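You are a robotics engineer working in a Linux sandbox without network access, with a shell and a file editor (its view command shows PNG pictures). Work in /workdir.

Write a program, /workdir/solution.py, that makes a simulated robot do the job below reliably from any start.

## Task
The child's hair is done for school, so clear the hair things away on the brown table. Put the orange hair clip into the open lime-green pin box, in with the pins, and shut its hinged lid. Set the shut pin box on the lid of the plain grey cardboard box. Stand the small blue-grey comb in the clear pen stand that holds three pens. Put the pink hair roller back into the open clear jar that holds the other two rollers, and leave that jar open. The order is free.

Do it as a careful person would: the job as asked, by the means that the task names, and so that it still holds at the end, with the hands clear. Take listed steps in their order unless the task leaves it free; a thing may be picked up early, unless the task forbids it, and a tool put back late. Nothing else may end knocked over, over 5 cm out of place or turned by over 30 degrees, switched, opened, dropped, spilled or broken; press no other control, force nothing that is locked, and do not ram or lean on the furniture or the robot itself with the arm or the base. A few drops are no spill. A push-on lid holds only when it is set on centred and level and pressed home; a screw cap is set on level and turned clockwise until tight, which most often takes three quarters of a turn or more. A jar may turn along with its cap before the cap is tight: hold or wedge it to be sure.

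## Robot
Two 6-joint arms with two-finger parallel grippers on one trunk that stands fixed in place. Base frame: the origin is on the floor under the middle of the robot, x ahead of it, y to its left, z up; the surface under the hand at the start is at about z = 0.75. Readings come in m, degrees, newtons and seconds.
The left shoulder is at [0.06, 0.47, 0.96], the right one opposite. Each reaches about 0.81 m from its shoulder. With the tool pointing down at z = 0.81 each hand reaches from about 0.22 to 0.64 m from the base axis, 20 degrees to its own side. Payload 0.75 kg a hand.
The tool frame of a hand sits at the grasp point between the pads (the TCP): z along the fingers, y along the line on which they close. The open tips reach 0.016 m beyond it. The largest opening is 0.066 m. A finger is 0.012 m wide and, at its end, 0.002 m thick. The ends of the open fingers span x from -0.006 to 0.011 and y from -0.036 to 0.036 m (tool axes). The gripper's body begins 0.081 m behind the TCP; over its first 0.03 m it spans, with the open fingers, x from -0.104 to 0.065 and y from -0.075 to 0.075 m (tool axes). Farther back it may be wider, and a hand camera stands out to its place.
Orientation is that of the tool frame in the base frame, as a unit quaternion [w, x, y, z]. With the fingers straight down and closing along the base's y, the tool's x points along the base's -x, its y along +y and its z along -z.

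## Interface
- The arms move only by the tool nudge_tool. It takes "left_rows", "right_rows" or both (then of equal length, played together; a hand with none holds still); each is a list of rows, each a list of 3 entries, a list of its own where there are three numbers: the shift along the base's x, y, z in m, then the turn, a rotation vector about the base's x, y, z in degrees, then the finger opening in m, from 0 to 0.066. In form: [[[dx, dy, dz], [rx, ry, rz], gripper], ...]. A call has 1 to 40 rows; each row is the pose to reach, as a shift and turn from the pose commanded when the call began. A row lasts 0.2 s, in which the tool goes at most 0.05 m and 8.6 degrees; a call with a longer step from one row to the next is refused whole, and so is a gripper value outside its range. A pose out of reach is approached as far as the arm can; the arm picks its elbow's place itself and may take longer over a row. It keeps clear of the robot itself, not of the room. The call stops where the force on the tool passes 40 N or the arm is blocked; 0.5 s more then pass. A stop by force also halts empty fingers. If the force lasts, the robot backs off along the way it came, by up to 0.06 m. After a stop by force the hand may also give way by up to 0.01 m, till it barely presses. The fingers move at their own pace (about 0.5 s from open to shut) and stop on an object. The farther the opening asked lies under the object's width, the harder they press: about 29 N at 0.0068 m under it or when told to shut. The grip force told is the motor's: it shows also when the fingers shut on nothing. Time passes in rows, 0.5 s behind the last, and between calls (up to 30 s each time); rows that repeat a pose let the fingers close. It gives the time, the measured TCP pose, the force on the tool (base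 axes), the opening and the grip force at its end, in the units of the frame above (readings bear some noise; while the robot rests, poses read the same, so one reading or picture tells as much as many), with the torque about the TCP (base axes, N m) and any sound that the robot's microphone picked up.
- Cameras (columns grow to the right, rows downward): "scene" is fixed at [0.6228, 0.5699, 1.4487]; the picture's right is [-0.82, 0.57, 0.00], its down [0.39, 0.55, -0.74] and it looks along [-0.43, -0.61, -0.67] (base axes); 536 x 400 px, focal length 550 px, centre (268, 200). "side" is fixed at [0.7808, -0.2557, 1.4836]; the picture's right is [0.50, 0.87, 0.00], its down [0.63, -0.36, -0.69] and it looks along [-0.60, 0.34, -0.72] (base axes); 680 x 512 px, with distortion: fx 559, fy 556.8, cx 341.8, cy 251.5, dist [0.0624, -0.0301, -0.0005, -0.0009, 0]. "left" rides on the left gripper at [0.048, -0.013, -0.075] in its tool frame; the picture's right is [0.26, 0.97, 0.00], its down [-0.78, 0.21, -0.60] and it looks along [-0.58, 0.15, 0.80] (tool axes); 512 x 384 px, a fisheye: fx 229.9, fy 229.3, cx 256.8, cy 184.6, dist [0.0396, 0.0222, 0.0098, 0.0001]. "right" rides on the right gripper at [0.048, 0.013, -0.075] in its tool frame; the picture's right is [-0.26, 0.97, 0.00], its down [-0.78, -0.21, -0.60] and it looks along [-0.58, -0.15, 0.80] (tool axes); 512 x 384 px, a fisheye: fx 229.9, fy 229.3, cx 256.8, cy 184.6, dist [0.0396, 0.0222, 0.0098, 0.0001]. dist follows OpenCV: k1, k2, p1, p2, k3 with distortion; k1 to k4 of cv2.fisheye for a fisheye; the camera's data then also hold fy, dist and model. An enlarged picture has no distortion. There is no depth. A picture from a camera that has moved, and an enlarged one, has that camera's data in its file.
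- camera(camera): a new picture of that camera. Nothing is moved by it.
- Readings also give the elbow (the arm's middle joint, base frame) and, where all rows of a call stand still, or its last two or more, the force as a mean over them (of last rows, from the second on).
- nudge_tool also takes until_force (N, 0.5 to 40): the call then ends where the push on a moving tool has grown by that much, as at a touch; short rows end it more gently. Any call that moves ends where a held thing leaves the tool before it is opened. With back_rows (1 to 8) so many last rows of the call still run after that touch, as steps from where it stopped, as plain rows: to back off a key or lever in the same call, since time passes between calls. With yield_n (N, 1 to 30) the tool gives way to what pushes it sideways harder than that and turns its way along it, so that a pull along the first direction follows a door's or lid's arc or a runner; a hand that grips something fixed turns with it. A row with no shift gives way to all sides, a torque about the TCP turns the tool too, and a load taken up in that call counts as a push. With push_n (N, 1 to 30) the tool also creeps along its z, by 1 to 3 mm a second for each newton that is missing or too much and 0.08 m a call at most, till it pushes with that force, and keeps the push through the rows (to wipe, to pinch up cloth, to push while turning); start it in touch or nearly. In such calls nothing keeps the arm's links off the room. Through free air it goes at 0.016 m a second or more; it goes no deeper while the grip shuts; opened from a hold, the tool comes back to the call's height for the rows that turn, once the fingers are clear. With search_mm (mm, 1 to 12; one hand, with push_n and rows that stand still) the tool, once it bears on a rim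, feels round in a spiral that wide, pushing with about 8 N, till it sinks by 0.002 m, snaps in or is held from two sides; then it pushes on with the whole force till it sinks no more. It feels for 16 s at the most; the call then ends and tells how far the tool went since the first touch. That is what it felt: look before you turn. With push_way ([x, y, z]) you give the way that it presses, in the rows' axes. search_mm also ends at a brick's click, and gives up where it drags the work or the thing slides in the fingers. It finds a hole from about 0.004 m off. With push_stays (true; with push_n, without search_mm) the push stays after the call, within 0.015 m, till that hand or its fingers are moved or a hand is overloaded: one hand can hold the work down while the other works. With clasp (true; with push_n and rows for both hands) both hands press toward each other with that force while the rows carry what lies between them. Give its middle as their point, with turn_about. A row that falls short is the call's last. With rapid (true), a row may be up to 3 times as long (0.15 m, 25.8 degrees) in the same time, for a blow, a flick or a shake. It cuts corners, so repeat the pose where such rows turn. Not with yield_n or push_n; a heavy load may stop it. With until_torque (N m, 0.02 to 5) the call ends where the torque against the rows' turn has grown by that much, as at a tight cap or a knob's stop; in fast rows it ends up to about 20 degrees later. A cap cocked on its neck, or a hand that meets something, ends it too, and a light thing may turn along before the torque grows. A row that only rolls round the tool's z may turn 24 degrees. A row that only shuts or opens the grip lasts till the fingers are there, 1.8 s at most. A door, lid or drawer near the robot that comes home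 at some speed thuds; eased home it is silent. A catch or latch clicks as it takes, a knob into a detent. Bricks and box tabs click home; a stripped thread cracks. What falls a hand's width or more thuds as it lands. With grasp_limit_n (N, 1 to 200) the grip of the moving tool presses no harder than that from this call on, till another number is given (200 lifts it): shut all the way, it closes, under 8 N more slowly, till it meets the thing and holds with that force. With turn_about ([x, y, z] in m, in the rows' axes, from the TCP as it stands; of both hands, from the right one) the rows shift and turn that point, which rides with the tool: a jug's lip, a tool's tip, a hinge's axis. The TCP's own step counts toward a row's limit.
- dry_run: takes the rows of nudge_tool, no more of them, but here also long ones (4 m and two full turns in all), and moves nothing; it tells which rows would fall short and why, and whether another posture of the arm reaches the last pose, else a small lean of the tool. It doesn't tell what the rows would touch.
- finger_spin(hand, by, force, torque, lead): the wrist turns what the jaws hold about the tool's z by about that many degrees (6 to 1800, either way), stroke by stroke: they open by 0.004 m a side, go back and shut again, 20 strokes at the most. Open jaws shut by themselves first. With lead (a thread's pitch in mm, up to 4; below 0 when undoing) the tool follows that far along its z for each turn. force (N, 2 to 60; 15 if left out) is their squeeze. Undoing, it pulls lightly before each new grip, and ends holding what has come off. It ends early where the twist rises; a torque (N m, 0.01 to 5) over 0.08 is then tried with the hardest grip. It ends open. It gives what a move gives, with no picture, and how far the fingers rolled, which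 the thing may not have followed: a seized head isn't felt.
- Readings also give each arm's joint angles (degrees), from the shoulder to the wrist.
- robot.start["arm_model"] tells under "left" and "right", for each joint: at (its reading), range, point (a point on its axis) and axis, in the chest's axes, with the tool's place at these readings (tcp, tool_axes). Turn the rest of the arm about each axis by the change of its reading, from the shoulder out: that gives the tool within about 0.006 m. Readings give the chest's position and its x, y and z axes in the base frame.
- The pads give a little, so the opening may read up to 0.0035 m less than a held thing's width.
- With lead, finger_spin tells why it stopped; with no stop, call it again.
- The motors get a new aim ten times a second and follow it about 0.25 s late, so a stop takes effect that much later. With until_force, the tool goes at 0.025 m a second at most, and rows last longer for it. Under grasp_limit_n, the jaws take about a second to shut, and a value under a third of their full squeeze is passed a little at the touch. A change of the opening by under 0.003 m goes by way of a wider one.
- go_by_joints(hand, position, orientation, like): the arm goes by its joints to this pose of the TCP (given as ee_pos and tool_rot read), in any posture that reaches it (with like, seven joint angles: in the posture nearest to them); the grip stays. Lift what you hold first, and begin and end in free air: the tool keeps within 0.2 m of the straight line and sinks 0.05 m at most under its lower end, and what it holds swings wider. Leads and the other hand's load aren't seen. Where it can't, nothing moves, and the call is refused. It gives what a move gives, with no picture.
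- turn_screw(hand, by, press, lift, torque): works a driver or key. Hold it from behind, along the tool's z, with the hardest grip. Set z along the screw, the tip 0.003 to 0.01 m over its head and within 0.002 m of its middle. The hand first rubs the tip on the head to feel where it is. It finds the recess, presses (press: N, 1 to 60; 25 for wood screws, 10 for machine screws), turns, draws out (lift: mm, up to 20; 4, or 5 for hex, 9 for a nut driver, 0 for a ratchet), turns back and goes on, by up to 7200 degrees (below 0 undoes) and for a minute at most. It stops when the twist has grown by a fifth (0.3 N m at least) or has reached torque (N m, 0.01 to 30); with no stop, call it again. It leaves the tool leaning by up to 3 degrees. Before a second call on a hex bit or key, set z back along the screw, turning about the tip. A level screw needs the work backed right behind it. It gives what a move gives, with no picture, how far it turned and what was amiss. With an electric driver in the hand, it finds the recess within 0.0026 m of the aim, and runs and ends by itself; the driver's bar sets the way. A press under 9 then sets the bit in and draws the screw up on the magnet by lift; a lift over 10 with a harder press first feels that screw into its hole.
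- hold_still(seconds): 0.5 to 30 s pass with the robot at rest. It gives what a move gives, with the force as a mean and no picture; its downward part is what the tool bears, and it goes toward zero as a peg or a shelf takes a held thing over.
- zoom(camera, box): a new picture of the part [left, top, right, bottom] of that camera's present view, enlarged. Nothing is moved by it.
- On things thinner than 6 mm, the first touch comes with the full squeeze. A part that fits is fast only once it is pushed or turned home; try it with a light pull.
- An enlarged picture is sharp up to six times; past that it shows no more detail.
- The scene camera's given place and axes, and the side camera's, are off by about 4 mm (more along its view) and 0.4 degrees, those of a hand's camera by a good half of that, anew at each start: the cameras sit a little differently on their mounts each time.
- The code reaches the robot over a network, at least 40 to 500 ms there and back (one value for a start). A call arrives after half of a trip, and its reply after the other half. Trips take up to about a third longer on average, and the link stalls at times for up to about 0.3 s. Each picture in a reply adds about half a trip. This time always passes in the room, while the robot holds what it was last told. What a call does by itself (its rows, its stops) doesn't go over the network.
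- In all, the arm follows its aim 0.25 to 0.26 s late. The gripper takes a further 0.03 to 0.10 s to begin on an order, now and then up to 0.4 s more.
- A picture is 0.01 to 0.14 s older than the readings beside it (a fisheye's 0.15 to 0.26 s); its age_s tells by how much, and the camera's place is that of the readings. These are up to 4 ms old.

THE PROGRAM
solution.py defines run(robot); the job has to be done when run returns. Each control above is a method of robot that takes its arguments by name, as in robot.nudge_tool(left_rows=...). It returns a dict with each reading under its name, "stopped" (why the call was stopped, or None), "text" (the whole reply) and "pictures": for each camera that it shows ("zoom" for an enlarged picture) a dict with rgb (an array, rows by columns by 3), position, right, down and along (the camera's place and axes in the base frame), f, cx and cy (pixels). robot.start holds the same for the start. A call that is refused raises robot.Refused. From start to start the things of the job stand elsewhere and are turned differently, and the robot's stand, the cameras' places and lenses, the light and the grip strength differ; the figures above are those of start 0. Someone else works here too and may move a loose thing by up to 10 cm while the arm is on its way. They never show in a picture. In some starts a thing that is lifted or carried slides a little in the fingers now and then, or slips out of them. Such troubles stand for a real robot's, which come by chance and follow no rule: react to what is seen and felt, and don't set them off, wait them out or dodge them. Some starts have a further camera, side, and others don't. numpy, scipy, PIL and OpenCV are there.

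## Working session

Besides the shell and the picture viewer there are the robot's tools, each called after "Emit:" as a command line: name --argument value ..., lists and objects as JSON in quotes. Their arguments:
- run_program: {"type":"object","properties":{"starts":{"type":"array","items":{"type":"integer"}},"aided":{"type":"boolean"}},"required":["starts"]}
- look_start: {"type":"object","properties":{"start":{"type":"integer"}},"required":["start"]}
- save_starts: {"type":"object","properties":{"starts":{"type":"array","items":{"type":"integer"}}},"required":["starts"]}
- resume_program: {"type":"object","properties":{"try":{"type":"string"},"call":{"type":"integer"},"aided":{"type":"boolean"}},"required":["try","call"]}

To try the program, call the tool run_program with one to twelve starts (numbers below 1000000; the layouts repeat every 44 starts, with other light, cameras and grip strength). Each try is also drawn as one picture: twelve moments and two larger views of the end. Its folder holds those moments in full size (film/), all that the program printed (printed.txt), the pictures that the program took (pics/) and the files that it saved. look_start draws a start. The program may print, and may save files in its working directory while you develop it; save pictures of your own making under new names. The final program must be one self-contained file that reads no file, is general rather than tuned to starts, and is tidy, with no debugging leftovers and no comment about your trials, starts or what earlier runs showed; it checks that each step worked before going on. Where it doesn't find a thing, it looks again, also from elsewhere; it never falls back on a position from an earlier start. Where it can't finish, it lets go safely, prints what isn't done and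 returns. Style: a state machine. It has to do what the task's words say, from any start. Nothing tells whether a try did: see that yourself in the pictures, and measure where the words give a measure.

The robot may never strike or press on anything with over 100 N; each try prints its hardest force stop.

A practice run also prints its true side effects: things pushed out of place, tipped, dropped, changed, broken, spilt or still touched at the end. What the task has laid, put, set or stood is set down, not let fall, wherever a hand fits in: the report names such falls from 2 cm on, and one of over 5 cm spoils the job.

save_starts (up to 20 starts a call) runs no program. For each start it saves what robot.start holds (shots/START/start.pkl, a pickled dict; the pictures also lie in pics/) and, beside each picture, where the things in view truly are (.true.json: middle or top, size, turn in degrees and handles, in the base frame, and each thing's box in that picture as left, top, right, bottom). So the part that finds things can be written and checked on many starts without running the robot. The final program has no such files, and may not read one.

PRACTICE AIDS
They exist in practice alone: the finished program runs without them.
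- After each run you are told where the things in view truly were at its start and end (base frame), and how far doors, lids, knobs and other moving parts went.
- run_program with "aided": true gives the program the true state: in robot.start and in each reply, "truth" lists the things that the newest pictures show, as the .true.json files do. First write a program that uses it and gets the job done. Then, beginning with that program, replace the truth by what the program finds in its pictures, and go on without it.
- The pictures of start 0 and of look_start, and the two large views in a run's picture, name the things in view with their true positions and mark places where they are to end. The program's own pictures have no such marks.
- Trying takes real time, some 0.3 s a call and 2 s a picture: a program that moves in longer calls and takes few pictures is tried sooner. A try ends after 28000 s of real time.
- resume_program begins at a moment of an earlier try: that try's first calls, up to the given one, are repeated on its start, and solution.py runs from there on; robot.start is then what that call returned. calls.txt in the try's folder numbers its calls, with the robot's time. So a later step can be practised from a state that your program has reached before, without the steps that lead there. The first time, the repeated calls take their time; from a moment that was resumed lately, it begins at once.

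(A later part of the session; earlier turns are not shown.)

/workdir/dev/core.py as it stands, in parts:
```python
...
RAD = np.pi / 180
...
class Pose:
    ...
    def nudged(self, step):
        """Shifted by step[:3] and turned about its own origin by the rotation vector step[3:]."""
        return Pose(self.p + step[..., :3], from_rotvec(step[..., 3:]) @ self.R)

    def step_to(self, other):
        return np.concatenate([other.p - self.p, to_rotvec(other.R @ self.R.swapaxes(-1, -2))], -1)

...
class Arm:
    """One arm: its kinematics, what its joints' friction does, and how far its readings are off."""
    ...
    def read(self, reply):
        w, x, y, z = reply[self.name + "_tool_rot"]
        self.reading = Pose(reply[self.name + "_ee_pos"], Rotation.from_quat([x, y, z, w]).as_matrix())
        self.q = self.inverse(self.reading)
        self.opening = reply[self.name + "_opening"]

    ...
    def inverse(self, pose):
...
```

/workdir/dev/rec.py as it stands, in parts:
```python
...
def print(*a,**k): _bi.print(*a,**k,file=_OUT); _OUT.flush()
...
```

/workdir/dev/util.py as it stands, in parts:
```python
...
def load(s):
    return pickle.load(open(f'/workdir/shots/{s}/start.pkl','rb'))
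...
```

```bash
cd /workdir/dev; cat > a1.py <<'EOF'
import pickle,sys,numpy as np,cv2
from core import *
np.set_printoptions(suppress=True,precision=2,linewidth=220)
def loadlog(p):
    L=pickle.load(open(p,'rb'))
    return L
def unpack(r):
    r=dict(r); r['pictures']={c:{**p,'rgb':cv2.imdecode(p['rgb'],1)} for c,p in r['pictures'].items()}; return r
class R: pass
if __name__=='__main__':
    L=loadlog('/workdir/runs/010_start1/log.pkl')
    rb=R(); rb.start=unpack(L[0][2])
    for h in('right','left'):
        a=Arm(rb,h); aim=a.aim; qa=a.q.copy()
        print(h,a.q/RAD,rb.start[h+'_joint angles'])
        for n,k,r in L[1:]:
            if n=='nudge_tool' and h+'_rows' in k:
                rows=k[h+'_rows']; s=np.r_[rows[-1][0],np.array(rows[-1][1])*RAD]
                aim=aim.nudged(s); q0=a.q; a.read(r); q=a.inverse(aim)
                print(len(rows),'q',a.q/RAD,'q-aim',(a.q-q)/RAD,'dq',(a.q-q0)/RAD,'cart',aim.step_to(a.reading)*[1e3,1e3,1e3,57.3,57.3,57.3])
EOF
python3 a1.py | cut -c1-230 | head -70
```

```text
right [ 49.71   4.03  76.28   0.04 100.17  49.6 ] [49.7, 4.1, 0.0, 76.2, 0.2, 100.3, 49.5]
13 q [ -0.89 -26.82 116.4    0.58  89.86  -0.89] q-aim [-0.87 -0.43 -0.24  0.58  0.5  -0.87] dq [-50.6  -30.85  40.11   0.54 -10.31 -50.5 ] cart [-1.64 -1.3   2.91  0.57 -0.17  0.  ]
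4 q [ -0.02 -25.81 117.41   0.23  89.09  -0.14] q-aim [-0.8   0.18 -0.18  0.76  0.57 -0.92] dq [ 0.87  1.    1.02 -0.35 -0.77  0.75] cart [-1.06 -0.42  0.25  0.77  0.58  0.1 ]
4 q [ -0.34 -26.45 117.36   0.23  89.2    0.  ] q-aim [-1.11 -0.17 -0.24  0.9   0.76 -0.83] dq [-0.31 -0.63 -0.05  0.    0.11  0.15] cart [-2.05 -1.15  1.88  0.9   0.36 -0.3 ]
4 q [  0.03 -26.23 117.41  -0.23  88.93  -0.08] q-aim [-0.75  0.03 -0.22  0.55  0.61 -0.91] dq [ 0.36  0.22  0.05 -0.46 -0.27 -0.09] cart [-1.29 -0.96  1.05  0.55  0.43  0.14]
4 q [ -0.34 -26.47 117.36   0.46  89.34  -0.  ] q-aim [-1.09 -0.15 -0.29  1.14  1.01 -0.85] dq [-0.36 -0.24 -0.05  0.69  0.41  0.08] cart [-2.72 -0.23  2.05  1.13  0.58 -0.26]
15 q [57.02  3.67 97.12 -1.11 78.78 57.01] q-aim [ 0.23 -0.27  0.07 -0.2   0.27  0.27] dq [ 57.36  30.14 -20.24  -1.56 -10.56  57.01] cart [-1.45 -0.78  1.42 -0.16 -0.13 -0.01]
4 q [55.73  3.73 97.04  0.23 79.11 55.57] q-aim [-0.03 -0.37  0.19  0.14  0.11 -0.14] dq [-1.29  0.06 -0.08  1.33  0.33 -1.43] cart [-1.06 -1.08  1.46  0.14  0.08  0.08]
8 q [32.23 16.05 80.8   4.91 82.9  32.67] q-aim [-0.21 -0.38  0.74  0.44 -0.08 -0.13] dq [-23.5   12.33 -16.24   4.68   3.79 -22.9 ] cart [-2.43 -1.64 -0.82  0.22  0.47 -0.13]
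4 q [32.39 16.18 80.11  4.56 83.14 32.79] q-aim [-0.26 -0.3   0.61  0.44 -0.08 -0.13] dq [ 0.16  0.12 -0.69 -0.35  0.24  0.12] cart [-1.68 -1.63 -0.74  0.25  0.41 -0.18]
4 q [32.45 16.26 80.37  4.45 83.26 32.74] q-aim [-0.24 -0.18  0.85  0.36  0.01 -0.18] dq [ 0.06  0.09  0.27 -0.1   0.12 -0.05] cart [-2.65 -2.4  -2.99 -0.06  0.76 -0.1 ]
4 q [32.45 16.2  79.48  4.47 82.98 32.65] q-aim [-0.25 -0.16  0.07  0.36 -0.24 -0.27] dq [ 0.   -0.06 -0.9   0.02 -0.28 -0.09] cart [ 0.8  -0.28  1.04  0.49 -0.11 -0.03]
4 q [32.53 16.2  80.5   4.33 83.   32.7 ] q-aim [-0.18 -0.12  0.8   0.21 -0.32 -0.3 ] dq [ 0.07  0.    1.02 -0.14  0.02  0.05] cart [-1.45 -1.77 -3.19 -0.01  0.39  0.07]
10 q [24.72 38.82 61.9   5.6  60.04 -2.6 ] q-aim [-0.46  0.36  0.46  1.12  0.28 -0.82] dq [ -7.81  22.62 -18.6    1.27 -22.96 -35.3 ] cart [-2.1  -2.46 -6.64  0.31  1.28  0.14]
4 q [24.94 38.8  62.31  4.86 59.29 -2.41] q-aim [-0.45  0.8   0.72  1.11 -0.03 -1.14] dq [ 0.22 -0.02  0.41 -0.75 -0.75  0.19] cart [ -2.49  -2.7  -12.66   0.02   1.58   0.42]
4 q [24.96 38.71 62.06  4.74 59.61 -1.84] q-aim [-0.44  0.98  0.6   1.03  0.15 -0.77] dq [ 0.03 -0.09 -0.25 -0.12  0.32  0.58] cart [ -2.58  -2.84 -14.    -0.04   1.84   0.11]
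4 q [24.99 38.65 62.18  4.83 59.09 -2.23] q-aim [-0.41  1.09  0.72  1.11 -0.33 -1.09] dq [ 0.03 -0.06  0.12  0.1  -0.52 -0.4 ] cart [ -1.84  -1.97 -15.38   0.03   1.57   0.39]
4 q [25.01 38.48 61.93  4.7  59.96 -1.75] q-aim [-0.39  1.07  0.48  0.99  0.36 -0.7 ] dq [ 0.02 -0.17 -0.24 -0.13  0.87  0.48] cart [ -2.9   -2.52 -14.42  -0.12   1.99   0.12]
5 q [25.07 44.   59.67  4.74 55.67 -1.91] q-aim [-0.34  0.12  0.87  0.99  0.05 -0.75] dq [ 0.06  5.52 -2.27  0.04 -4.29 -0.17] cart [-3.34 -2.45 -6.7   0.21  1.2   0.13]
4 q [25.04 44.74 59.66  4.87 55.27 -2.04] q-aim [-0.37  0.3   1.1   1.09 -0.4  -0.8 ] dq [-0.03  0.74 -0.01  0.13 -0.4  -0.13] cart [-3.19 -2.49 -9.46  0.29  1.19  0.09]
4 q [24.98 44.84 59.46  4.84 55.86 -2.03] q-aim [-0.39  0.35  1.07  1.11 -0.05 -0.8 ] dq [-0.05  0.1  -0.2  -0.03  0.59  0.01] cart [ -4.1   -3.04 -10.18   0.16   1.53   0.09]
4 q [25.02 44.9  59.34  4.75 55.58 -1.97] q-aim [-0.36  0.41  1.01  1.04 -0.28 -0.75] dq [ 0.03  0.06 -0.12 -0.09 -0.28  0.06] cart [ -3.29  -2.6  -10.18   0.21   1.3    0.07]
5 q [25.17 39.34 60.71  4.82 60.41 -1.83] q-aim [-0.48  0.95  0.99  1.03 -0.16 -0.76] dq [ 0.15 -5.56  1.38  0.07  4.83  0.14] cart [ -2.76  -3.49 -15.83  -0.07   1.88   0.06]
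4 q [25.22 39.08 60.77  5.09 60.47 -2.22] q-aim [-0.49  1.1   1.02  1.27 -0.08 -1.13] dq [ 0.06 -0.26  0.05  0.27  0.06 -0.39] cart [ -3.41  -3.07 -17.67  -0.08   2.14   0.37]
4 q [25.32 38.7  60.    4.75 60.35 -2.02] q-aim [-0.41  0.88  0.28  1.04 -0.16 -1.11] dq [ 0.1  -0.38 -0.76 -0.34 -0.13  0.2 ] cart [ -0.31  -1.44 -10.58   0.17   1.1    0.46]
4 q [25.26 38.77 60.97  4.98 60.44 -1.81] q-aim [-0.45  0.92  0.9   1.22 -0.09 -0.97] dq [-0.07  0.06  0.97  0.23  0.09  0.21] cart [ -2.97  -2.49 -14.99   0.07   1.88   0.26]
4 q [25.29 38.79 60.83  4.81 60.36 -1.82] q-aim [-0.41  0.95  0.87  1.11 -0.13 -0.96] dq [ 0.04  0.02 -0.14 -0.18 -0.08 -0.02] cart [ -2.72  -2.38 -15.14  -0.02   1.79   0.3 ]
7 q [28.25 35.96 64.11  4.13 79.2  -1.35] q-aim [-0.45  0.3   0.9   0.73 -0.16 -0.54] dq [ 2.95 -2.83  3.28 -0.67 18.83  0.47] cart [-2.24 -3.   -7.3   0.15  1.22 -0.04]
4 q [28.25 36.75 63.89  4.72 79.58 -1.94] q-aim [-0.45  0.56  0.75  0.97  0.18 -0.76] dq [-0.    0.79 -0.22  0.58  0.38 -0.59] cart [-3.34 -2.68 -8.78  0.15  1.72  0.15]
4 q [28.29 36.71 63.82  4.53 79.34 -1.39] q-aim [-0.4   0.61  0.62  0.88  0.13 -0.29] dq [ 0.05 -0.03 -0.07 -0.19 -0.23  0.55] cart [-2.76 -2.28 -8.62  0.12  1.59 -0.25]
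4 q [28.27 36.66 63.86  4.53 79.38 -1.78] q-aim [-0.43  0.61  0.57  0.87  0.22 -0.5 ] dq [-0.02 -0.05  0.04  0.    0.03 -0.38] cart [-2.72 -2.52 -8.39  0.1   1.61 -0.06]
5 q [28.39 39.35 68.9   4.54 71.56 -1.89] q-aim [-0.32  0.38  0.96  0.88  0.   -0.59] dq [ 0.12  2.69  5.04  0.02 -7.82 -0.11] cart [-4.65 -2.59 -8.08  0.11  1.53  0.01]
4 q [28.4  39.28 68.74  4.51 71.67 -1.63] q-aim [-0.31  0.18  1.01  0.84  0.01 -0.4 ] dq [ 0.01 -0.06 -0.17 -0.03  0.11  0.26] cart [-4.61 -2.57 -6.51  0.14  1.4  -0.16]
4 q [28.35 39.57 68.66  4.57 71.69 -1.71] q-aim [-0.26  0.34  0.99  0.9   0.02 -0.39] dq [-0.05  0.29 -0.08  0.06  0.02 -0.08] cart [-5.11 -2.14 -7.89  0.12  1.57 -0.14]
4 q [28.28 39.48 68.74  4.58 71.22 -1.69] q-aim [-0.29  0.26  1.09  0.92 -0.45 -0.34] dq [-0.07 -0.09  0.08  0.01 -0.47  0.02] cart [-3.89 -1.75 -7.7   0.34  1.19 -0.27]
4 q [28.3  39.68 68.76  4.5  71.14 -1.65] q-aim [-0.27  0.43  1.16  0.85 -0.53 -0.25] dq [ 0.02  0.19  0.02 -0.09 -0.08  0.03] cart [-4.22 -1.98 -9.62  0.2   1.31 -0.31]
5 q [28.1  36.48 64.14  4.47 79.54 -1.93] q-aim [-0.39  0.4   1.22  0.83 -0.19 -0.45] dq [-0.2  -3.2  -4.62 -0.03  8.4  -0.28] cart [-3.92 -2.92 -9.83  0.05  1.62 -0.09]
4 q [28.19 36.44 63.6   4.47 79.64 -1.93] q-aim [-0.37  0.41  0.8   0.79 -0.06 -0.53] dq [ 0.09 -0.04 -0.54  0.    0.1   0.01] cart [-2.71 -2.23 -7.74  0.15  1.35  0.02]
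4 q [28.15 36.31 64.05  4.72 79.39 -2.03] q-aim [-0.41  0.29  1.04  1.02 -0.23 -0.69] dq [-0.04 -0.13  0.44  0.26 -0.24 -0.11] cart [-3.23 -2.02 -7.78  0.38  1.4   0.09]
4 q [28.16 36.56 63.69  4.48 80.02 -1.95] q-aim [-0.4   0.49  0.71  0.88  0.36 -0.69] dq [ 0.01  0.25 -0.36 -0.24  0.63  0.08] cart [-3.72 -2.71 -7.92  0.04  1.73  0.17]
4 q [28.21 36.52 63.81  4.47 79.33 -1.46] q-aim [-0.36  0.52  0.7   0.85 -0.09 -0.25] dq [ 0.05 -0.04  0.12 -0.01 -0.69  0.49] cart [-2.41 -1.82 -8.18  0.2   1.37 -0.26]
7 q [32.56 42.53 43.77  4.7  83.96 -1.89] q-aim [-0.42  1.09  0.65  0.91 -0.12 -0.57] dq [  4.36   6.01 -20.04   0.23   4.62  -0.43] cart [ -0.39  -1.63 -14.56  -0.18   1.76   0.2 ]
4 q [32.67 42.01 44.1   4.65 84.03 -1.78] q-aim [-0.36  1.11  0.85  0.88 -0.15 -0.55] dq [ 0.1  -0.52  0.33 -0.05  0.07  0.11] cart [ -1.04  -1.41 -15.86  -0.3    1.9    0.24]
4 q [32.59 41.76 44.22  4.74 84.01 -1.74] q-aim [-0.41  0.92  1.07  0.96 -0.2  -0.52] dq [-0.08 -0.24  0.12  0.08 -0.02  0.03] cart [ -1.32  -1.87 -15.18  -0.23   1.94   0.16]
4 q [32.77 41.86 44.15  4.57 83.89 -1.67] q-aim [-0.24  0.97  1.12  0.79 -0.35 -0.45] dq [ 0.18  0.1  -0.07 -0.16 -0.12  0.07] cart [ -1.68  -0.72 -15.95  -0.33   1.82   0.24]
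4 q [32.63 41.85 44.15  4.74 83.99 -1.81] q-aim [-0.33  0.94  1.21  0.92 -0.32 -0.54] dq [-0.14 -0.01  0.    0.17  0.1  -0.14] cart [ -1.71  -1.27 -16.18  -0.29   1.94   0.26]
5 q [32.65 44.24 48.1   4.76 77.18 -1.75] q-aim [-0.34  0.53  0.91  0.96 -0.06 -0.48] dq [ 0.03  2.39  3.95  0.02 -6.82  0.06] cart [ -2.59  -1.9  -10.53   0.     1.6    0.1 ]
4 q [32.71 44.62 48.35  4.49 76.86 -1.8 ] q-aim [-0.27  0.59  1.05  0.76 -0.23 -0.5 ] dq [ 0.06  0.39  0.25 -0.27 -0.32 -0.05] cart [ -2.59  -1.99 -11.94  -0.19   1.51   0.17]
5 q [32.68 42.53 43.85  4.62 83.74 -1.42] q-aim [-0.26  1.07  1.2   0.79 -0.63 -0.14] dq [-0.03 -2.09 -4.5   0.13  6.88  0.38] cart [ -0.99  -0.54 -17.24  -0.24   1.78  -0.1 ]
4 q [32.59 42.48 43.18  4.8  84.56 -1.81] q-aim [-0.29  1.33  0.66  0.92 -0.12 -0.27] dq [-0.09 -0.05 -0.68  0.18  0.82 -0.39] cart [ -1.05  -0.38 -17.07  -0.27   2.03   0.05]
4 q [32.56 41.64 43.81  4.8  84.31 -1.84] q-aim [-0.33  0.7   1.04  0.98 -0.19 -0.32] dq [-0.03 -0.84  0.63 -0.01 -0.25 -0.03] cart [ -1.81  -1.06 -12.82  -0.06   1.78   0.07]
4 q [32.59 41.63 43.6   4.54 84.47 -1.8 ] q-aim [-0.3   0.48  0.91  0.78  0.03 -0.31] dq [ 0.02 -0.01 -0.21 -0.26  0.16  0.04] cart [-1.93 -1.67 -9.97 -0.15  1.55  0.08]
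4 q [32.57 42.33 43.34  4.78 84.44 -1.84] q-aim [-0.33  0.97  0.63  0.96  0.11 -0.36] dq [-0.02  0.7  -0.26  0.24 -0.03 -0.04] cart [ -1.6   -1.01 -13.33  -0.16   1.89   0.12]
18 q [ -3.22 -26.03 113.93   4.36  90.05  -3.14] q-aim [-1.16 -0.44 -0.98  0.84  1.1  -1.28] dq [-35.8  -68.37  70.59  -0.41   5.61  -1.3 ] cart [-1.16 -1.65  7.1   0.78 -0.45  0.22]
4 q [ -2.45 -23.68 115.89   4.32  88.89  -2.11] q-aim [-1.16  0.76 -0.65  0.74  0.96 -1.11] dq [ 0.78  2.35  1.96 -0.04 -1.16  1.03] cart [ 0.43 -2.09  0.53  0.78  0.97 -0.01]
4 q [ -2.4  -25.27 116.     4.39  88.54  -2.26] q-aim [-1.16 -0.21 -0.43  0.75  0.59 -1.21] dq [ 0.04 -1.59  0.11  0.07 -0.35 -0.14] cart [-0.65 -2.02  3.23  0.73 -0.15  0.08]
4 q [ -2.27 -24.58 115.81   4.46  89.05  -2.01] q-aim [-1.05  0.23 -0.46  0.8   0.91 -1.  ] dq [ 0.14  0.69 -0.18  0.07  0.51  0.25] cart [-0.94 -1.36  1.69  0.82  0.58 -0.  ]
4 q [ -2.45 -24.79 115.48   4.49  88.92  -2.29] q-aim [-1.19  0.1  -0.75  0.84  0.84 -1.2 ] dq [-0.18 -0.21 -0.33  0.03 -0.12 -0.28] cart [ 0.13 -1.82  3.71  0.84  0.08  0.06]
left [-54.49  29.69  54.15   0.03  96.99 -54.38] [54.5, 29.7, 0.0, 54.1, 0.0, 97.1, 54.4]
16 q [  1.41 -26.6  115.13  -1.28  90.59   1.39] q-aim [ 1.44 -0.21 -1.52 -1.28  1.24  1.41] dq [ 55.91 -56.29  60.98  -1.31  -6.4   55.76] cart [ 0.56  1.1   8.81 -1.26 -0.52 -0.  ]
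4 q [  0.13 -26.07 117.63   0.12  89.13   0.13] q-aim [ 1.48  0.13 -1.15 -1.07  1.29  1.46] dq [-1.28  0.53  2.5   1.4  -1.46 -1.26] cart [-0.13  1.96  5.49 -1.08  0.3   0.08]
4 q [ -0.5  -26.75 117.11   0.    89.18  -0.5 ] q-aim [ 0.93 -0.38 -1.54 -1.12  1.46  0.91] dq [-0.63 -0.68 -0.52 -0.11  0.05 -0.63] cart [-0.15 -0.31  9.52 -1.12 -0.44  0.06]
4 q [ -0.08 -26.47 117.67  -0.    88.91  -0.08] q-aim [ 1.16 -0.26 -1.15 -1.12  1.31  1.14] dq [ 0.42  0.28  0.56 -0.   -0.27  0.42] cart [-0.77  0.57  6.98 -1.12 -0.07  0.07]
4 q [ -0.03 -26.22 117.41  -0.    89.38  -0.03] q-aim [ 1.19 -0.04 -1.32 -1.12  1.76  1.17] dq [ 0.05  0.25 -0.26 -0.    0.47  0.05] cart [-1.38  0.68  7.03 -1.12  0.42  0.08]
15 q [-57.11   3.59  98.12   1.17  77.96 -57.24] q-aim [-0.02 -0.42  0.01  0.05  0.17 -0.17] dq [-57.09  29.8  -19.29   1.17 -11.42 -57.21] cart [-0.48  0.78  2.69 -0.17 -0.17  0.14]
4 q [-56.15   3.98  96.76   0.87  79.51 -56.08] q-aim [-0.16 -0.28 -0.16 -0.25  0.49 -0.23] dq [ 0.96  0.4  -1.37 -0.3   1.55  1.15] cart [-2.23 -0.05  2.63 -0.09  0.23  0.12]
4 q [-55.92   3.94  96.87   0.26  79.16 -55.62] q-aim [-0.07 -0.25 -0.08 -0.07  0.24  0.13] dq [ 0.23 -0.04  0.11 -0.62 -0.35  0.46] cart [-0.93  0.18  2.04 -0.11  0.01 -0.18]
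4 q [-55.93   3.95  96.82   0.16  79.26 -56.07] q-aim [-0.09 -0.21 -0.09 -0.02  0.27 -0.2 ] dq [-0.01  0.01 -0.05 -0.1   0.11 -0.45] cart [-0.9   0.19  1.84 -0.04  0.    0.12]
4 q [-55.91   3.94  96.81   0.23  79.38 -55.95] q-aim [-0.08 -0.18 -0.1   0.12  0.36 -0.16] dq [ 0.02 -0.01 -0.01  0.07  0.11  0.12] cart [-0.61  0.71  1.7   0.13 -0.06  0.06]
8 q [-32.49  15.83  80.15  -5.34  83.93 -34.79] q-aim [-0.06 -0.34  0.51 -0.5   0.14 -0.36] dq [ 23.42  11.89 -16.65  -5.56   4.55  21.16] cart [-3.54 -0.36  0.13 -0.24  0.55  0.33]Exception ignored on flushing sys.stdout:
BrokenPipeError: [Errno 32] Broken pipe
```

```bash
cd /workdir; ls -la runs/*/; sed -n 1,200p runs/007_start2/printed.txt | cut -c1-220 | head -120
```

```text
runs/004_start2/:
total 864
drwxr-xr-x 2 agent agent   4096 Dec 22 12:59 .
drwxr-xr-x 9 agent agent   4096 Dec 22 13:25 ..
-rw-r--r-- 1 agent agent     15 Jan  1  1970 calls.txt
-rw-r--r-- 1 agent agent 863517 Jan  1  1970 film.png
-rw-r--r-- 1 agent agent   3262 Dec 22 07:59 printed.txt
-rw-r--r-- 1 agent agent   1172 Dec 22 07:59 solution.py

runs/005_start2/:
total 872
drwxr-xr-x 2 agent agent   4096 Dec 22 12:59 .
drwxr-xr-x 9 agent agent   4096 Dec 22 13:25 ..
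-rw-r--r-- 1 agent agent    131 Jan  1  1970 calls.txt
-rw-r--r-- 1 agent agent 872380 Jan  1  1970 film.png
-rw-r--r-- 1 agent agent   1401 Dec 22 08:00 printed.txt
-rw-r--r-- 1 agent agent    883 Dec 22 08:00 solution.py

runs/006_start2/:
total 27068
drwxr-xr-x 2 agent agent     4096 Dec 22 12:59 .
drwxr-xr-x 9 agent agent     4096 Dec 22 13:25 ..
-rw-r--r-- 1 agent agent     1036 Jan  1  1970 calls.txt
-rw-r--r-- 1 agent agent  1383785 Jan  1  1970 film.png
-rw-r--r-- 1 agent agent 26305147 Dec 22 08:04 log.pkl
-rw-r--r-- 1 agent agent     4204 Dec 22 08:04 printed.txt
-rw-r--r-- 1 agent agent     1927 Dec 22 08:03 solution.py

runs/007_start2/:
total 4668
drwxr-xr-x 2 agent agent    4096 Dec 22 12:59 .
drwxr-xr-x 9 agent agent    4096 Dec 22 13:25 ..
-rw-r--r-- 1 agent agent    2753 Jan  1  1970 calls.txt
-rw-r--r-- 1 agent agent 1264515 Jan  1  1970 film.png
-rw-r--r-- 1 agent agent 3471055 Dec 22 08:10 log.pkl
-rw-r--r-- 1 agent agent   23275 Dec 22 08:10 printed.txt
-rw-r--r-- 1 agent agent     974 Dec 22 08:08 solution.py

runs/008_start2/:
total 7432
drwxr-xr-x 2 agent agent    4096 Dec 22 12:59 .
drwxr-xr-x 9 agent agent    4096 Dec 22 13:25 ..
-rw-r--r-- 1 agent agent     164 Jan  1  1970 calls.txt
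-rw-r--r-- 1 agent agent  968155 Jan  1  1970 film.png
-rw-r--r-- 1 agent agent 6615708 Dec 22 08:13 log.pkl
-rw-r--r-- 1 agent agent    3559 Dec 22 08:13 printed.txt
-rw-r--r-- 1 agent agent     535 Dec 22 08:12 solution.py

runs/009_start2/:
total 7440
drwxr-xr-x 4 agent agent    4096 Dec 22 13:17 .
drwxr-xr-x 9 agent agent    4096 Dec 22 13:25 ..
-rw-r--r-- 1 agent agent     164 Jan  1  1970 calls.txt
drwxr-xr-x 2 agent agent    4096 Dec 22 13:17 film
-rw-r--r-- 1 agent agent 1002507 Jan  1  1970 film.png
-rw-r--r-- 1 agent agent 6586005 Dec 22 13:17 log.pkl
drwxr-xr-x 2 agent agent    4096 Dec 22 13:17 pics
-rw-r--r-- 1 agent agent    3549 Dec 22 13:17 printed.txt
-rw-r--r-- 1 agent agent     532 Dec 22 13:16 solution.py

runs/010_start1/:
total 8148
drwxr-xr-x 4 agent agent    4096 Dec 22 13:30 .
drwxr-xr-x 9 agent agent    4096 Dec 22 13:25 ..
-rw-r--r-- 1 agent agent    3579 Jan  1  1970 calls.txt
drwxr-xr-x 2 agent agent    4096 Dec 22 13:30 film
-rw-r--r-- 1 agent agent 1387465 Jan  1  1970 film.png
-rw-r--r-- 1 agent agent 6896168 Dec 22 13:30 log.pkl
-rw-r--r-- 1 agent agent    4294 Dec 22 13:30 out.txt
drwxr-xr-x 2 agent agent    4096 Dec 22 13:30 pics
-rw-r--r-- 1 agent agent       0 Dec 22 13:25 printed.txt
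-rw-r--r-- 1 agent agent   27312 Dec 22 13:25 solution.py
right to [ 0.45 -0.2   0.88] err [-2.6 -1.8  5.1] [ 0.6 -0.1 -0.1] F [-4.0, -1.5, 4.3] J [34.5, 27.7, 0.0, 84.5, 0.5, 67.5, 34.3] None []
right to [ 0.45  -0.2    0.882] err [-2.3 -2.4  1.9] [ 0.5  0.  -0.1] F [-8.0, -5.1, 0.3] J [34.4, 27.8, 0.0, 84.5, 0.5, 67.4, 34.3] None []
right to [ 0.45  -0.2    0.884] err [-2.8 -2.8  0. ] [ 0.3  0.2 -0.1] F [-6.0, -3.2, -0.7] J [34.4, 27.8, 0.0, 84.5, 0.5, 67.6, 34.2] None []
right to [ 0.45  -0.2    0.886] err [-3.2 -3.3 -1.9] [ 0.3  0.3 -0.1] F [-6.9, -4.6, -2.1] J [34.4, 27.8, 0.0, 84.5, 0.5, 67.8, 34.2] None []
right to [ 0.45  -0.2    0.888] err [-3.7 -3.8 -3.4] [ 0.2  0.6 -0.1] F [-10.5, -8.5, -3.6] J [34.4, 27.8, 0.0, 84.4, 0.5, 68.2, 34.2] None []
right to [ 0.45 -0.2   0.89] err [-4.2 -3.7 -4.3] [ 0.   0.8 -0.1] F [-10.7, -7.6, -4.8] J [34.4, 27.8, 0.0, 84.2, 0.5, 68.7, 34.2] None []
right to [ 0.45  -0.2    0.892] err [-4.6 -4.1 -5.8] [-0.1  0.9 -0.1] F [-8.7, -6.7, -4.5] J [34.4, 27.8, 0.0, 84.1, 0.5, 69.0, 34.2] None []
right to [ 0.45  -0.2    0.894] err [-4.9 -4.3 -7.4] [-0.1  1.  -0.1] F [-4.3, -4.0, -5.4] J [34.4, 27.8, 0.0, 84.0, 0.5, 69.1, 34.2] None []
right to [ 0.45  -0.2    0.896] err [-5.  -4.5 -8.6] [-0.2  1.1 -0.1] F [-8.3, -4.3, -5.2] J [34.4, 27.8, 0.0, 83.9, 0.5, 69.4, 34.2] None []
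right to [ 0.45  -0.2    0.894] err [-4.7 -4.3 -6.2] [-0.1  1.  -0.1] F [-9.6, -5.9, -3.7] J [34.4, 27.8, 0.0, 83.8, 0.5, 69.4, 34.2] None []
right to [ 0.45  -0.2    0.892] err [-4.3 -4.  -4.1] [-0.1  1.  -0.1] F [2.7, 1.7, -0.6] J [34.4, 27.8, 0.0, 83.8, 0.5, 69.3, 34.2] None []
right to [ 0.45 -0.2   0.89] err [-3.3 -3.3 -2.2] [ 0.1  0.7 -0.1] F [1.0, 1.0, 1.2] J [34.4, 27.8, 0.0, 83.8, 0.5, 69.0, 34.2] None []
right to [ 0.45  -0.2    0.888] err [-2.2 -2.6 -0.2] [ 0.3  0.3 -0.1] F [4.2, 2.4, 2.6] J [34.4, 27.8, 0.0, 83.8, 0.5, 68.7, 34.2] None []
right to [ 0.45  -0.2    0.886] err [-1.8 -2.3  1.6] [ 0.3  0.3 -0.1] F [2.2, 0.6, 2.2] J [34.4, 27.8, 0.0, 83.8, 0.5, 68.5, 34.2] None []
right to [ 0.45  -0.2    0.884] err [-1.3 -1.9  3.2] [ 0.6  0.  -0.1] F [6.5, 4.3, 5.3] J [34.4, 27.8, 0.0, 83.9, 0.5, 68.1, 34.2] None []
right to [ 0.45  -0.2    0.882] err [-1.  -1.9  4.2] [ 0.6 -0.1 -0.1] F [5.4, 3.2, 5.3] J [34.4, 27.8, 0.0, 84.1, 0.5, 67.7, 34.2] None []
right to [ 0.45 -0.2   0.88] err [-1.3 -2.   5.2] [ 0.7 -0.2 -0.1] F [5.1, 2.8, 6.2] J [34.4, 27.8, 0.0, 84.3, 0.6, 67.4, 34.2] None []
right to [ 0.45  -0.2    0.878] err [-1.2 -1.9  5.6] [ 0.8 -0.2 -0.1] F [3.9, 4.2, 5.7] J [34.4, 27.8, 0.0, 84.5, 0.6, 67.1, 34.2] None []
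right to [ 0.45  -0.2    0.876] err [-0.8 -1.7  6.5] [ 0.8 -0.3 -0.1] F [2.5, 1.3, 5.5] J [34.4, 28.0, 0.0, 84.6, 0.6, 66.9, 34.2] None []
right to [ 0.45  -0.2    0.874] err [-1.  -1.9  7.2] [ 0.8 -0.3 -0.1] F [3.8, 2.4, 6.5] J [34.4, 28.0, 0.0, 84.8, 0.6, 66.6, 34.2] None []
right to [ 0.45  -0.2    0.872] err [-1.  -1.8  6.3] [ 0.8 -0.2 -0.1] F [1.7, 1.9, 4.9] J [34.4, 28.3, 0.0, 84.9, 0.6, 66.3, 34.2] None []
right to [ 0.45 -0.2   0.87] err [-0.6 -1.6  6.6] [ 0.8 -0.3 -0.1] F [1.9, 1.9, 6.3] J [34.4, 28.5, 0.0, 84.9, 0.6, 66.0, 34.2] None []
right to [ 0.45  -0.2    0.868] err [-1.4 -2.   5.5] [ 0.7 -0.1 -0.1] F [-1.4, -0.2, 4.8] J [34.4, 28.6, 0.0, 85.3, 0.6, 65.6, 34.2] None []
right to [ 0.45 -0.2   0.87] err [-1.5 -2.1  3.3] [ 0.7 -0.1 -0.1] F [0.2, -0.5, 2.2] J [34.4, 28.7, 0.0, 85.3, 0.6, 65.6, 34.2] None []
right to [ 0.45  -0.2    0.872] err [-1.9 -2.3  1.1] [ 0.6  0.  -0.1] F [-2.0, -1.7, 0.3] J [34.4, 28.7, 0.0, 85.3, 0.6, 65.7, 34.2] None []
right to [ 0.45  -0.2    0.874] err [-2.6 -2.8 -0.9] [ 0.3  0.2 -0.1] F [-5.4, -4.2, -1.1] J [34.4, 28.7, 0.0, 85.3, 0.6, 66.0, 34.2] None []
right to [ 0.45  -0.2    0.876] err [-3.5 -3.4 -3. ] [ 0.3  0.6 -0.1] F [-7.6, -5.7, -2.1] J [34.4, 28.7, 0.0, 85.3, 0.6, 66.3, 34.2] None []
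right to [ 0.45  -0.2    0.878] err [-4.1 -4.1 -4.7] [ 0.1  0.7 -0.1] F [-7.8, -6.0, -2.6] J [34.4, 28.7, 0.0, 85.2, 0.6, 66.6, 34.2] None []
right to [ 0.45 -0.2   0.88] err [-4.7 -4.5 -6.1] [ 0.   1.  -0.1] F [-8.5, -5.8, -4.8] J [34.4, 28.7, 0.0, 85.2, 0.6, 67.0, 34.2] None []
right to [ 0.452 -0.2    0.88 ] err [-5.3 -3.5 -4. ] [ 0.1  0.7 -0.1] F [-11.6, -6.6, -3.0] J [34.4, 28.7, 0.0, 84.7, 0.6, 67.2, 34.2] None []
right to [ 0.454 -0.2    0.88 ] err [-5.  -2.6 -0.8] [ 0.3  0.5 -0.1] F [-12.1, -9.3, -2.9] J [34.3, 28.7, 0.0, 84.1, 0.6, 67.6, 34.1] None []
right to [ 0.456 -0.2    0.88 ] err [-4.5 -2.5  1.6] [0.5 0.2 0. ] F [-15.5, -8.4, -1.6] J [34.1, 28.7, 0.0, 83.5, 0.6, 67.8, 33.9] None []
right to [ 0.458 -0.2    0.88 ] err [-4.3 -2.5  1.7] [0.5 0.1 0. ] F [-16.0, -9.5, -1.5] J [34.0, 28.9, 0.0, 83.1, 0.6, 67.8, 33.7] None []
right to [ 0.46 -0.2   0.88] err [-4.4 -2.8  2.2] [0.5 0.1 0. ] F [-17.1, -9.8, -1.9] J [33.8, 29.1, 0.0, 82.6, 0.6, 68.1, 33.6] None []
right to [ 0.462 -0.2    0.88 ] err [-4.6 -2.1  2. ] [0.6 0.1 0. ] F [-16.6, -9.5, -1.6] J [33.8, 29.5, 0.0, 82.0, 0.6, 68.3, 33.5] None []
right to [ 0.464 -0.2    0.88 ] err [-3.6 -1.4  1.7] [0.6 0.1 0. ] F [-16.2, -9.5, -1.1] J [33.6, 30.0, 0.0, 81.2, 0.6, 68.6, 33.4] None []
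right to [ 0.466 -0.2    0.88 ] err [-4.1 -2.1  1.6] [ 0.5  0.1 -0.1] F [-14.1, -8.8, -1.0] J [33.5, 30.2, 0.0, 80.9, 0.6, 68.8, 33.3] None []
right to [ 0.464 -0.2    0.88 ] err [-1.9 -2.   1.6] [ 0.5  0.1 -0.1] F [-11.5, -6.6, -0.5] J [33.5, 30.3, 0.0, 80.8, 0.6, 68.8, 33.3] None []
right to [ 0.462 -0.2    0.88 ] err [-0.8 -2.6  0.2] [ 0.5  0.3 -0.1] F [7.7, 5.0, 4.6] J [33.5, 30.3, 0.0, 81.1, 0.6, 68.7, 33.3] None []
right to [ 0.46 -0.2   0.88] err [-0.9 -3.1 -2.5] [ 0.2  0.5 -0.1] F [9.8, 5.5, 3.1] J [33.6, 30.3, 0.0, 81.6, 0.6, 68.4, 33.4] None []
right to [ 0.458 -0.2    0.88 ] err [-1.2 -3.8 -5.1] [ 0.1  0.8 -0.1] F [12.7, 7.6, 2.1] J [33.7, 30.3, 0.0, 82.2, 0.6, 68.2, 33.5] None []
right to [ 0.456 -0.2    0.88 ] err [-1.1 -3.4 -6.6] [ 0.   0.9 -0.1] F [12.7, 8.5, 0.8] J [33.8, 30.2, 0.0, 82.5, 0.6, 68.1, 33.6] None []
right to [ 0.454 -0.2    0.88 ] err [-1.4 -3.5 -8.4] [-0.2  1.1 -0.1] F [15.6, 9.9, -0.3] J [33.9, 30.2, 0.0, 83.0, 0.6, 68.0, 33.8] None []
right to [ 0.452 -0.2    0.88 ] err [ -2.5  -4.4 -11.3] [-0.3  1.5 -0.1] F [18.2, 10.8, -1.9] J [34.1, 30.2, 0.0, 83.6, 0.6, 67.7, 33.9] None []
right to [ 0.45 -0.2   0.88] err [ -2.3  -4.6 -11.7] [-0.3  1.6 -0.1] F [17.8, 11.3, -2.7] J [34.2, 29.9, 0.0, 84.2, 0.6, 67.5, 34.0] None []
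right to [ 0.448 -0.2    0.88 ] err [ -2.3  -4.5 -11.7] [-0.5  1.5 -0.1] F [17.5, 11.5, -2.9] J [34.3, 29.6, 0.0, 84.6, 0.6, 67.3, 34.1] None []
right to [ 0.446 -0.2    0.88 ] err [ -2.7  -4.8 -11.1] [-0.5  1.5 -0.2] F [18.4, 10.2, -2.2] J [34.5, 29.2, 0.0, 85.3, 0.6, 67.1, 34.3] None []
right to [ 0.444 -0.2    0.88 ] err [ -2.3  -4.9 -12.1] [-0.5  1.5 -0.2] F [17.6, 11.0, -2.2] J [34.6, 29.0, 0.0, 85.7, 0.6, 66.8, 34.5] None []
right to [ 0.442 -0.2    0.88 ] err [ -2.5  -4.5 -11.7] [-0.5  1.5 -0.2] F [17.0, 11.6, -2.4] J [34.7, 28.7, 0.0, 86.2, 0.6, 66.6, 34.6] None []
right to [ 0.44 -0.2   0.88] err [ -2.   -4.8 -11.7] [-0.3  1.4 -0.2] F [16.4, 11.2, -2.1] J [34.8, 28.4, 0.0, 86.8, 0.6, 66.3, 34.7] None []
right to [ 0.438 -0.2    0.88 ] err [ -2.8  -4.8 -11.4] [-0.3  1.5 -0.2] F [17.8, 11.4, -2.4] J [35.0, 28.0, 0.0, 87.3, 0.6, 66.1, 34.9] None []
right to [ 0.44 -0.2   0.88] err [ -4.9  -4.9 -11.4] [-0.3  1.5 -0.2] F [2.2, 0.6, -6.4] J [35.0, 28.0, 0.0, 87.4, 0.6, 66.1, 34.9] None []
right to [ 0.442 -0.2    0.88 ] err [ -6.7  -4.7 -11. ] [-0.3  1.4 -0.2] F [-3.5, -2.0, -4.6] J [35.0, 28.0, 0.0, 87.3, 0.6, 66.1, 34.9] None []
right to [ 0.444 -0.2    0.88 ] err [-5.5 -2.7 -7. ] [-0.1  1.  -0.1] F [-8.7, -5.7, -5.1] J [35.0, 28.0, 0.0, 86.5, 0.6, 66.4, 34.8] None []
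right to [ 0.446 -0.2    0.88 ] err [-5.7 -3.5 -5.9] [ 0.   0.9 -0.1] F [-10.0, -6.4, -5.0] J [34.8, 28.0, 0.0, 86.3, 0.6, 66.5, 34.6] None []
right to [ 0.448 -0.2    0.88 ] err [-5.3 -3.4 -3.3] [ 0.2  0.6 -0.1] F [-11.8, -7.1, -3.0] J [34.6, 28.0, 0.0, 85.7, 0.6, 66.7, 34.5] None []
right to [ 0.45 -0.2   0.88] err [-4.6 -2.6 -0.2] [ 0.5  0.3 -0.1] F [-14.8, -9.2, -2.0] J [34.5, 28.0, 0.0, 85.1, 0.6, 67.0, 34.4] None []
right to [ 0.45  -0.198  0.88 ] err [-4.1 -4.3  0.3] [ 0.5  0.2 -0.1] F [-14.9, -9.4, -2.8] J [34.5, 28.0, 0.0, 85.0, 0.6, 67.0, 34.4] None []
right to [ 0.45  -0.196  0.88 ] err [-2.7 -5.   1.3] [ 0.5  0.1 -0.2] F [-14.5, -12.2, -1.6] J [34.5, 28.2, 0.0, 84.5, 0.6, 67.2, 34.4] None []
right to [ 0.45  -0.194  0.88 ] err [-3.  -4.7  1.8] [ 0.5  0.1 -0.2] F [-14.4, -10.7, -2.4] J [34.8, 28.3, 0.0, 84.1, 0.6, 67.4, 34.7] None []
right to [ 0.45  -0.192  0.88 ] err [-2.  -5.   1.9] [ 0.5  0.1 -0.2] F [-15.1, -12.2, -0.7] J [34.9, 28.6, 0.0, 83.5, 0.6, 67.7, 34.8] None []
right to [ 0.45 -0.19  0.88] err [-2.1 -4.5  2.4] [ 0.6  0.1 -0.1] F [-14.8, -11.9, -1.2] J [35.1, 28.8, 0.0, 83.1, 0.6, 67.9, 35.0] None []
right to [ 0.45  -0.188  0.88 ] err [-2.6 -4.3  2. ] [ 0.6  0.1 -0.1] F [-14.9, -12.3, -1.7] J [35.4, 29.0, 0.0, 82.9, 0.6, 67.9, 35.3] None []
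right to [ 0.45  -0.186  0.88 ] err [-3.1 -4.7  2.5] [ 0.6  0.1 -0.1] F [-14.8, -12.2, -1.0] J [35.6, 29.1, 0.0, 82.6, 0.6, 68.1, 35.4] None []
right to [ 0.45  -0.184  0.88 ] err [-3.3 -5.   2. ] [ 0.6  0.1 -0.1] F [-15.9, -11.4, -2.0] J [35.8, 29.2, 0.0, 82.5, 0.6, 68.1, 35.6] None []
right to [ 0.45  -0.186  0.88 ] err [-3.2 -2.9  2.2] [ 0.6  0.1 -0.1] F [-11.0, -7.6, -1.0] J [35.8, 29.2, 0.0, 82.4, 0.6, 68.1, 35.6] None []
right to [ 0.45  -0.188  0.88 ] err [-3.2 -0.9  2. ] [ 0.6  0.1 -0.1] F [4.9, 3.4, 4.0] J [35.8, 29.2, 0.0, 82.4, 0.6, 68.1, 35.6] None []
right to [ 0.45 -0.19  0.88] err [-3.9 -0.8  0.3] [0.3 0.3 0. ] F [6.9, 6.8, 3.2] J [35.6, 29.3, 0.0, 82.8, 0.6, 68.0, 35.4] None []
right to [ 0.45  -0.192  0.88 ] err [-3.5 -1.  -0.6] [0.3 0.3 0. ] F [9.6, 6.7, 3.0] J [35.4, 29.3, 0.0, 83.0, 0.6, 67.9, 35.2] None []
right to [ 0.45  -0.194  0.88 ] err [-3.1 -1.  -1.8] [ 0.2  0.5 -0.1] F [9.1, 8.7, 2.5] J [35.2, 29.3, 0.0, 83.3, 0.6, 67.8, 35.0] None []
right to [ 0.45  -0.196  0.88 ] err [-3.2 -1.8 -3.4] [ 0.1  0.8 -0.1] F [11.8, 7.7, 2.2] J [34.9, 29.2, 0.0, 83.6, 0.6, 67.8, 34.8] None []
right to [ 0.45  -0.198  0.88 ] err [-3.3 -2.2 -5.1] [ 0.   0.9 -0.1] F [10.6, 8.3, -0.1] J [34.7, 29.2, 0.0, 84.0, 0.6, 67.6, 34.5] None []
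right to [ 0.45 -0.2   0.88] err [-3.8 -2.2 -6.9] [-0.1  1.1 -0.1] F [11.0, 9.4, 0.7] J [34.5, 29.2, 0.0, 84.3, 0.6, 67.4, 34.3] None []
right to [ 0.45  -0.202  0.88 ] err [-4.1 -2.1 -8.8] [-0.2  1.3 -0.1] F [14.4, 11.3, -1.9] J [34.4, 29.2, 0.0, 84.7, 0.6, 67.2, 34.1] None []
right to [ 0.45  -0.204  0.88 ] err [-4.3 -2.6 -9.8] [-0.2  1.4  0. ] F [15.9, 12.5, -1.5] J [34.1, 29.2, 0.0, 85.1, 0.6, 67.1, 33.9] None []
right to [ 0.45  -0.206  0.88 ] err [ -3.6  -2.  -10.2] [-0.2  1.4  0. ] F [15.3, 10.7, -1.4] J [33.9, 29.1, 0.0, 85.2, 0.6, 67.0, 33.7] None []
right to [ 0.45  -0.208  0.88 ] err [ -4.7  -2.5 -11.7] [-0.3  1.6  0. ] F [17.1, 11.9, -2.2] J [33.7, 29.0, 0.0, 85.7, 0.6, 66.8, 33.5] None []
right to [ 0.45 -0.21  0.88] err [ -4.7  -2.6 -11.4] [-0.5  1.5 -0.1] F [16.0, 11.2, -1.5] J [33.5, 28.8, 0.0, 86.1, 0.6, 66.7, 33.3] None []
right to [ 0.45  -0.212  0.88 ] err [ -5.2  -2.  -10.9] [-0.5  1.5 -0.1] F [16.7, 12.6, -1.1] J [33.4, 28.5, 0.0, 86.4, 0.6, 66.6, 33.2] None []
right to [ 0.45 -0.21  0.88] err [ -5.1  -4.  -10.7] [-0.5  1.5 -0.1] F [4.9, 3.4, -5.5] J [33.4, 28.5, 0.0, 86.4, 0.6, 66.6, 33.2] None []
right to [ 0.45  -0.208  0.88 ] err [ -5.   -5.9 -10.4] [-0.3  1.5 -0.1] F [-1.8, -1.8, -5.8] J [33.4, 28.4, 0.0, 86.4, 0.6, 66.6, 33.2] None []
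right to [ 0.45  -0.206  0.88 ] err [-5.4 -6.1 -9.9] [-0.2  1.4 -0.1] F [-5.1, -4.5, -6.0] J [33.6, 28.4, 0.0, 86.3, 0.6, 66.6, 33.4] None []
right to [ 0.45  -0.204  0.88 ] err [-4.6 -5.9 -8. ] [-0.1  1.1 -0.1] F [-4.3, -4.3, -3.7] J [33.8, 28.4, 0.0, 86.0, 0.6, 66.7, 33.6] None []
right to [ 0.45  -0.202  0.88 ] err [-4.9 -5.7 -6.6] [ 0.   1.  -0.1] F [-8.0, -6.7, -4.5] J [34.0, 28.4, 0.0, 85.7, 0.6, 66.8, 33.8] None []
right to [ 0.45 -0.2   0.88] err [-4.4 -5.3 -4.5] [ 0.1  0.8 -0.1] F [-10.5, -7.4, -3.9] J [34.2, 28.4, 0.0, 85.2, 0.6, 67.0, 34.1] None []
right to [ 0.45 -0.2   0.88] err [-4.7 -3.7 -1.8] [0.3 1.1 0.2] F [-11.2, -6.6, -2.0] J [34.3, 28.4, 0.0, 84.7, 0.9, 67.6, 13.7] None []
right to [ 0.45 -0.2   0.88] err [-4.3 -3.1 -1.4] [ 0.4  1.1 -0.1] F [-9.7, -5.1, -2.5] J [34.3, 28.4, 0.0, 84.6, 1.1, 67.7, -6.1] None []
right to [ 0.45 -0.2   0.88] err [-4.4 -2.9  0.8] [0.5 1.5 0. ] F [-6.2, -2.8, 1.4] J [34.2, 28.4, 0.0, 84.1, 1.3, 68.4, -26.3] None []
right to [ 0.45 -0.2   0.88] err [-3.1 -3.3  0.6] [0.4 1.1 0.2] F [0.6, -0.7, 2.7] J [34.2, 28.5, 0.0, 84.1, 1.1, 68.2, -6.6] None []
right to [ 0.45 -0.2   0.88] err [-2.1 -2.9  0.3] [0.4 0.8 0.1] F [8.4, 4.2, 3.2] J [34.2, 28.5, 0.0, 84.1, 0.9, 67.9, 13.7] None []
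right to [ 0.45 -0.2   0.88] err [-2.1 -3.3 -1.5] [0.5 0.6 0.2] F [10.2, 6.2, 2.1] J [34.2, 28.5, 0.0, 84.5, 0.7, 67.3, 33.7] None []
right to [ 0.45 -0.2   0.88] err [-2.5 -3.5 -1.9] [0.5 0.6 0.2] F [7.8, 5.7, 2.2] J [34.3, 28.5, 0.0, 84.6, 0.7, 67.3, 33.7] None []
right to [ 0.45 -0.2   0.88] err [-2.7 -3.4 -2.2] [0.5 0.6 0.2] F [6.7, 4.7, 1.3] J [34.3, 28.5, 0.0, 84.6, 0.7, 67.2, 33.7] None []
right to [ 0.45 -0.2   0.88] err [-2.8 -3.4 -2.3] [0.5 0.6 0.2] F [4.9, 3.9, 0.7] J [34.3, 28.5, 0.0, 84.7, 0.7, 67.2, 33.7] None []
right to [ 0.45 -0.2   0.88] err [-2.9 -3.5 -2.4] [0.5 0.7 0.2] F [5.8, 3.4, 0.3] J [34.3, 28.5, 0.0, 84.7, 0.7, 67.2, 33.8] None []
right to [ 0.45 -0.2   0.88] err [-3.  -3.5 -2.4] [0.5 0.7 0.2] F [4.8, 3.4, 0.6] J [34.3, 28.5, 0.0, 84.7, 0.8, 67.2, 33.8] None []
right to [ 0.45 -0.2   0.88] err [-3.1 -3.5 -2.5] [0.5 0.7 0.2] F [4.6, 3.3, -0.1] J [34.3, 28.5, 0.0, 84.7, 0.8, 67.2, 33.8] None []
right to [ 0.45 -0.2   0.95] err [ -4.5  -4.1 -16. ] [-0.5  1.8  0.1] F [-0.4, -1.2, -9.0] J [34.3, 25.6, 0.0, 78.2, 0.8, 78.0, 33.9] None []
right to [ 0.45 -0.2   0.88] err [-0.5 -1.4  7.4] [ 1.  -0.3  0. ] F [3.8, 2.2, 5.4] J [34.3, 27.6, 0.0, 84.1, 0.8, 67.5, 34.0] None []
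right to [ 0.45 -0.2   0.82] err [-0.4 -1.2  7. ] [ 1.  -0.3 -0.1] F [3.7, 2.4, 6.5] J [34.3, 32.9, 0.0, 87.8, 0.8, 58.6, 33.9] None []
right to [ 0.45 -0.2   0.88] err [ -7.1  -5.  -16.1] [-0.3  1.8  0. ] F [-2.2, -2.2, -8.4] J [34.3, 29.7, 0.0, 85.4, 0.8, 66.7, 33.9] None []
{'stopped': None, 'text': 'right hand would fall short: row 1 (row 1: joint 2 at its end (1 is at the shoulder); short by 0.458 m and 0.0 degrees; no clear posture reaches the last pose from here)', 'right hand would fal
{'stopped': None, 'text': "right hand would fall short: row 1 (row 1: the arm would meet the robot's body; short by 0.059 m and 8.0 degrees; no clear posture reaches the last pose from here)", 'right hand would fall shor
```

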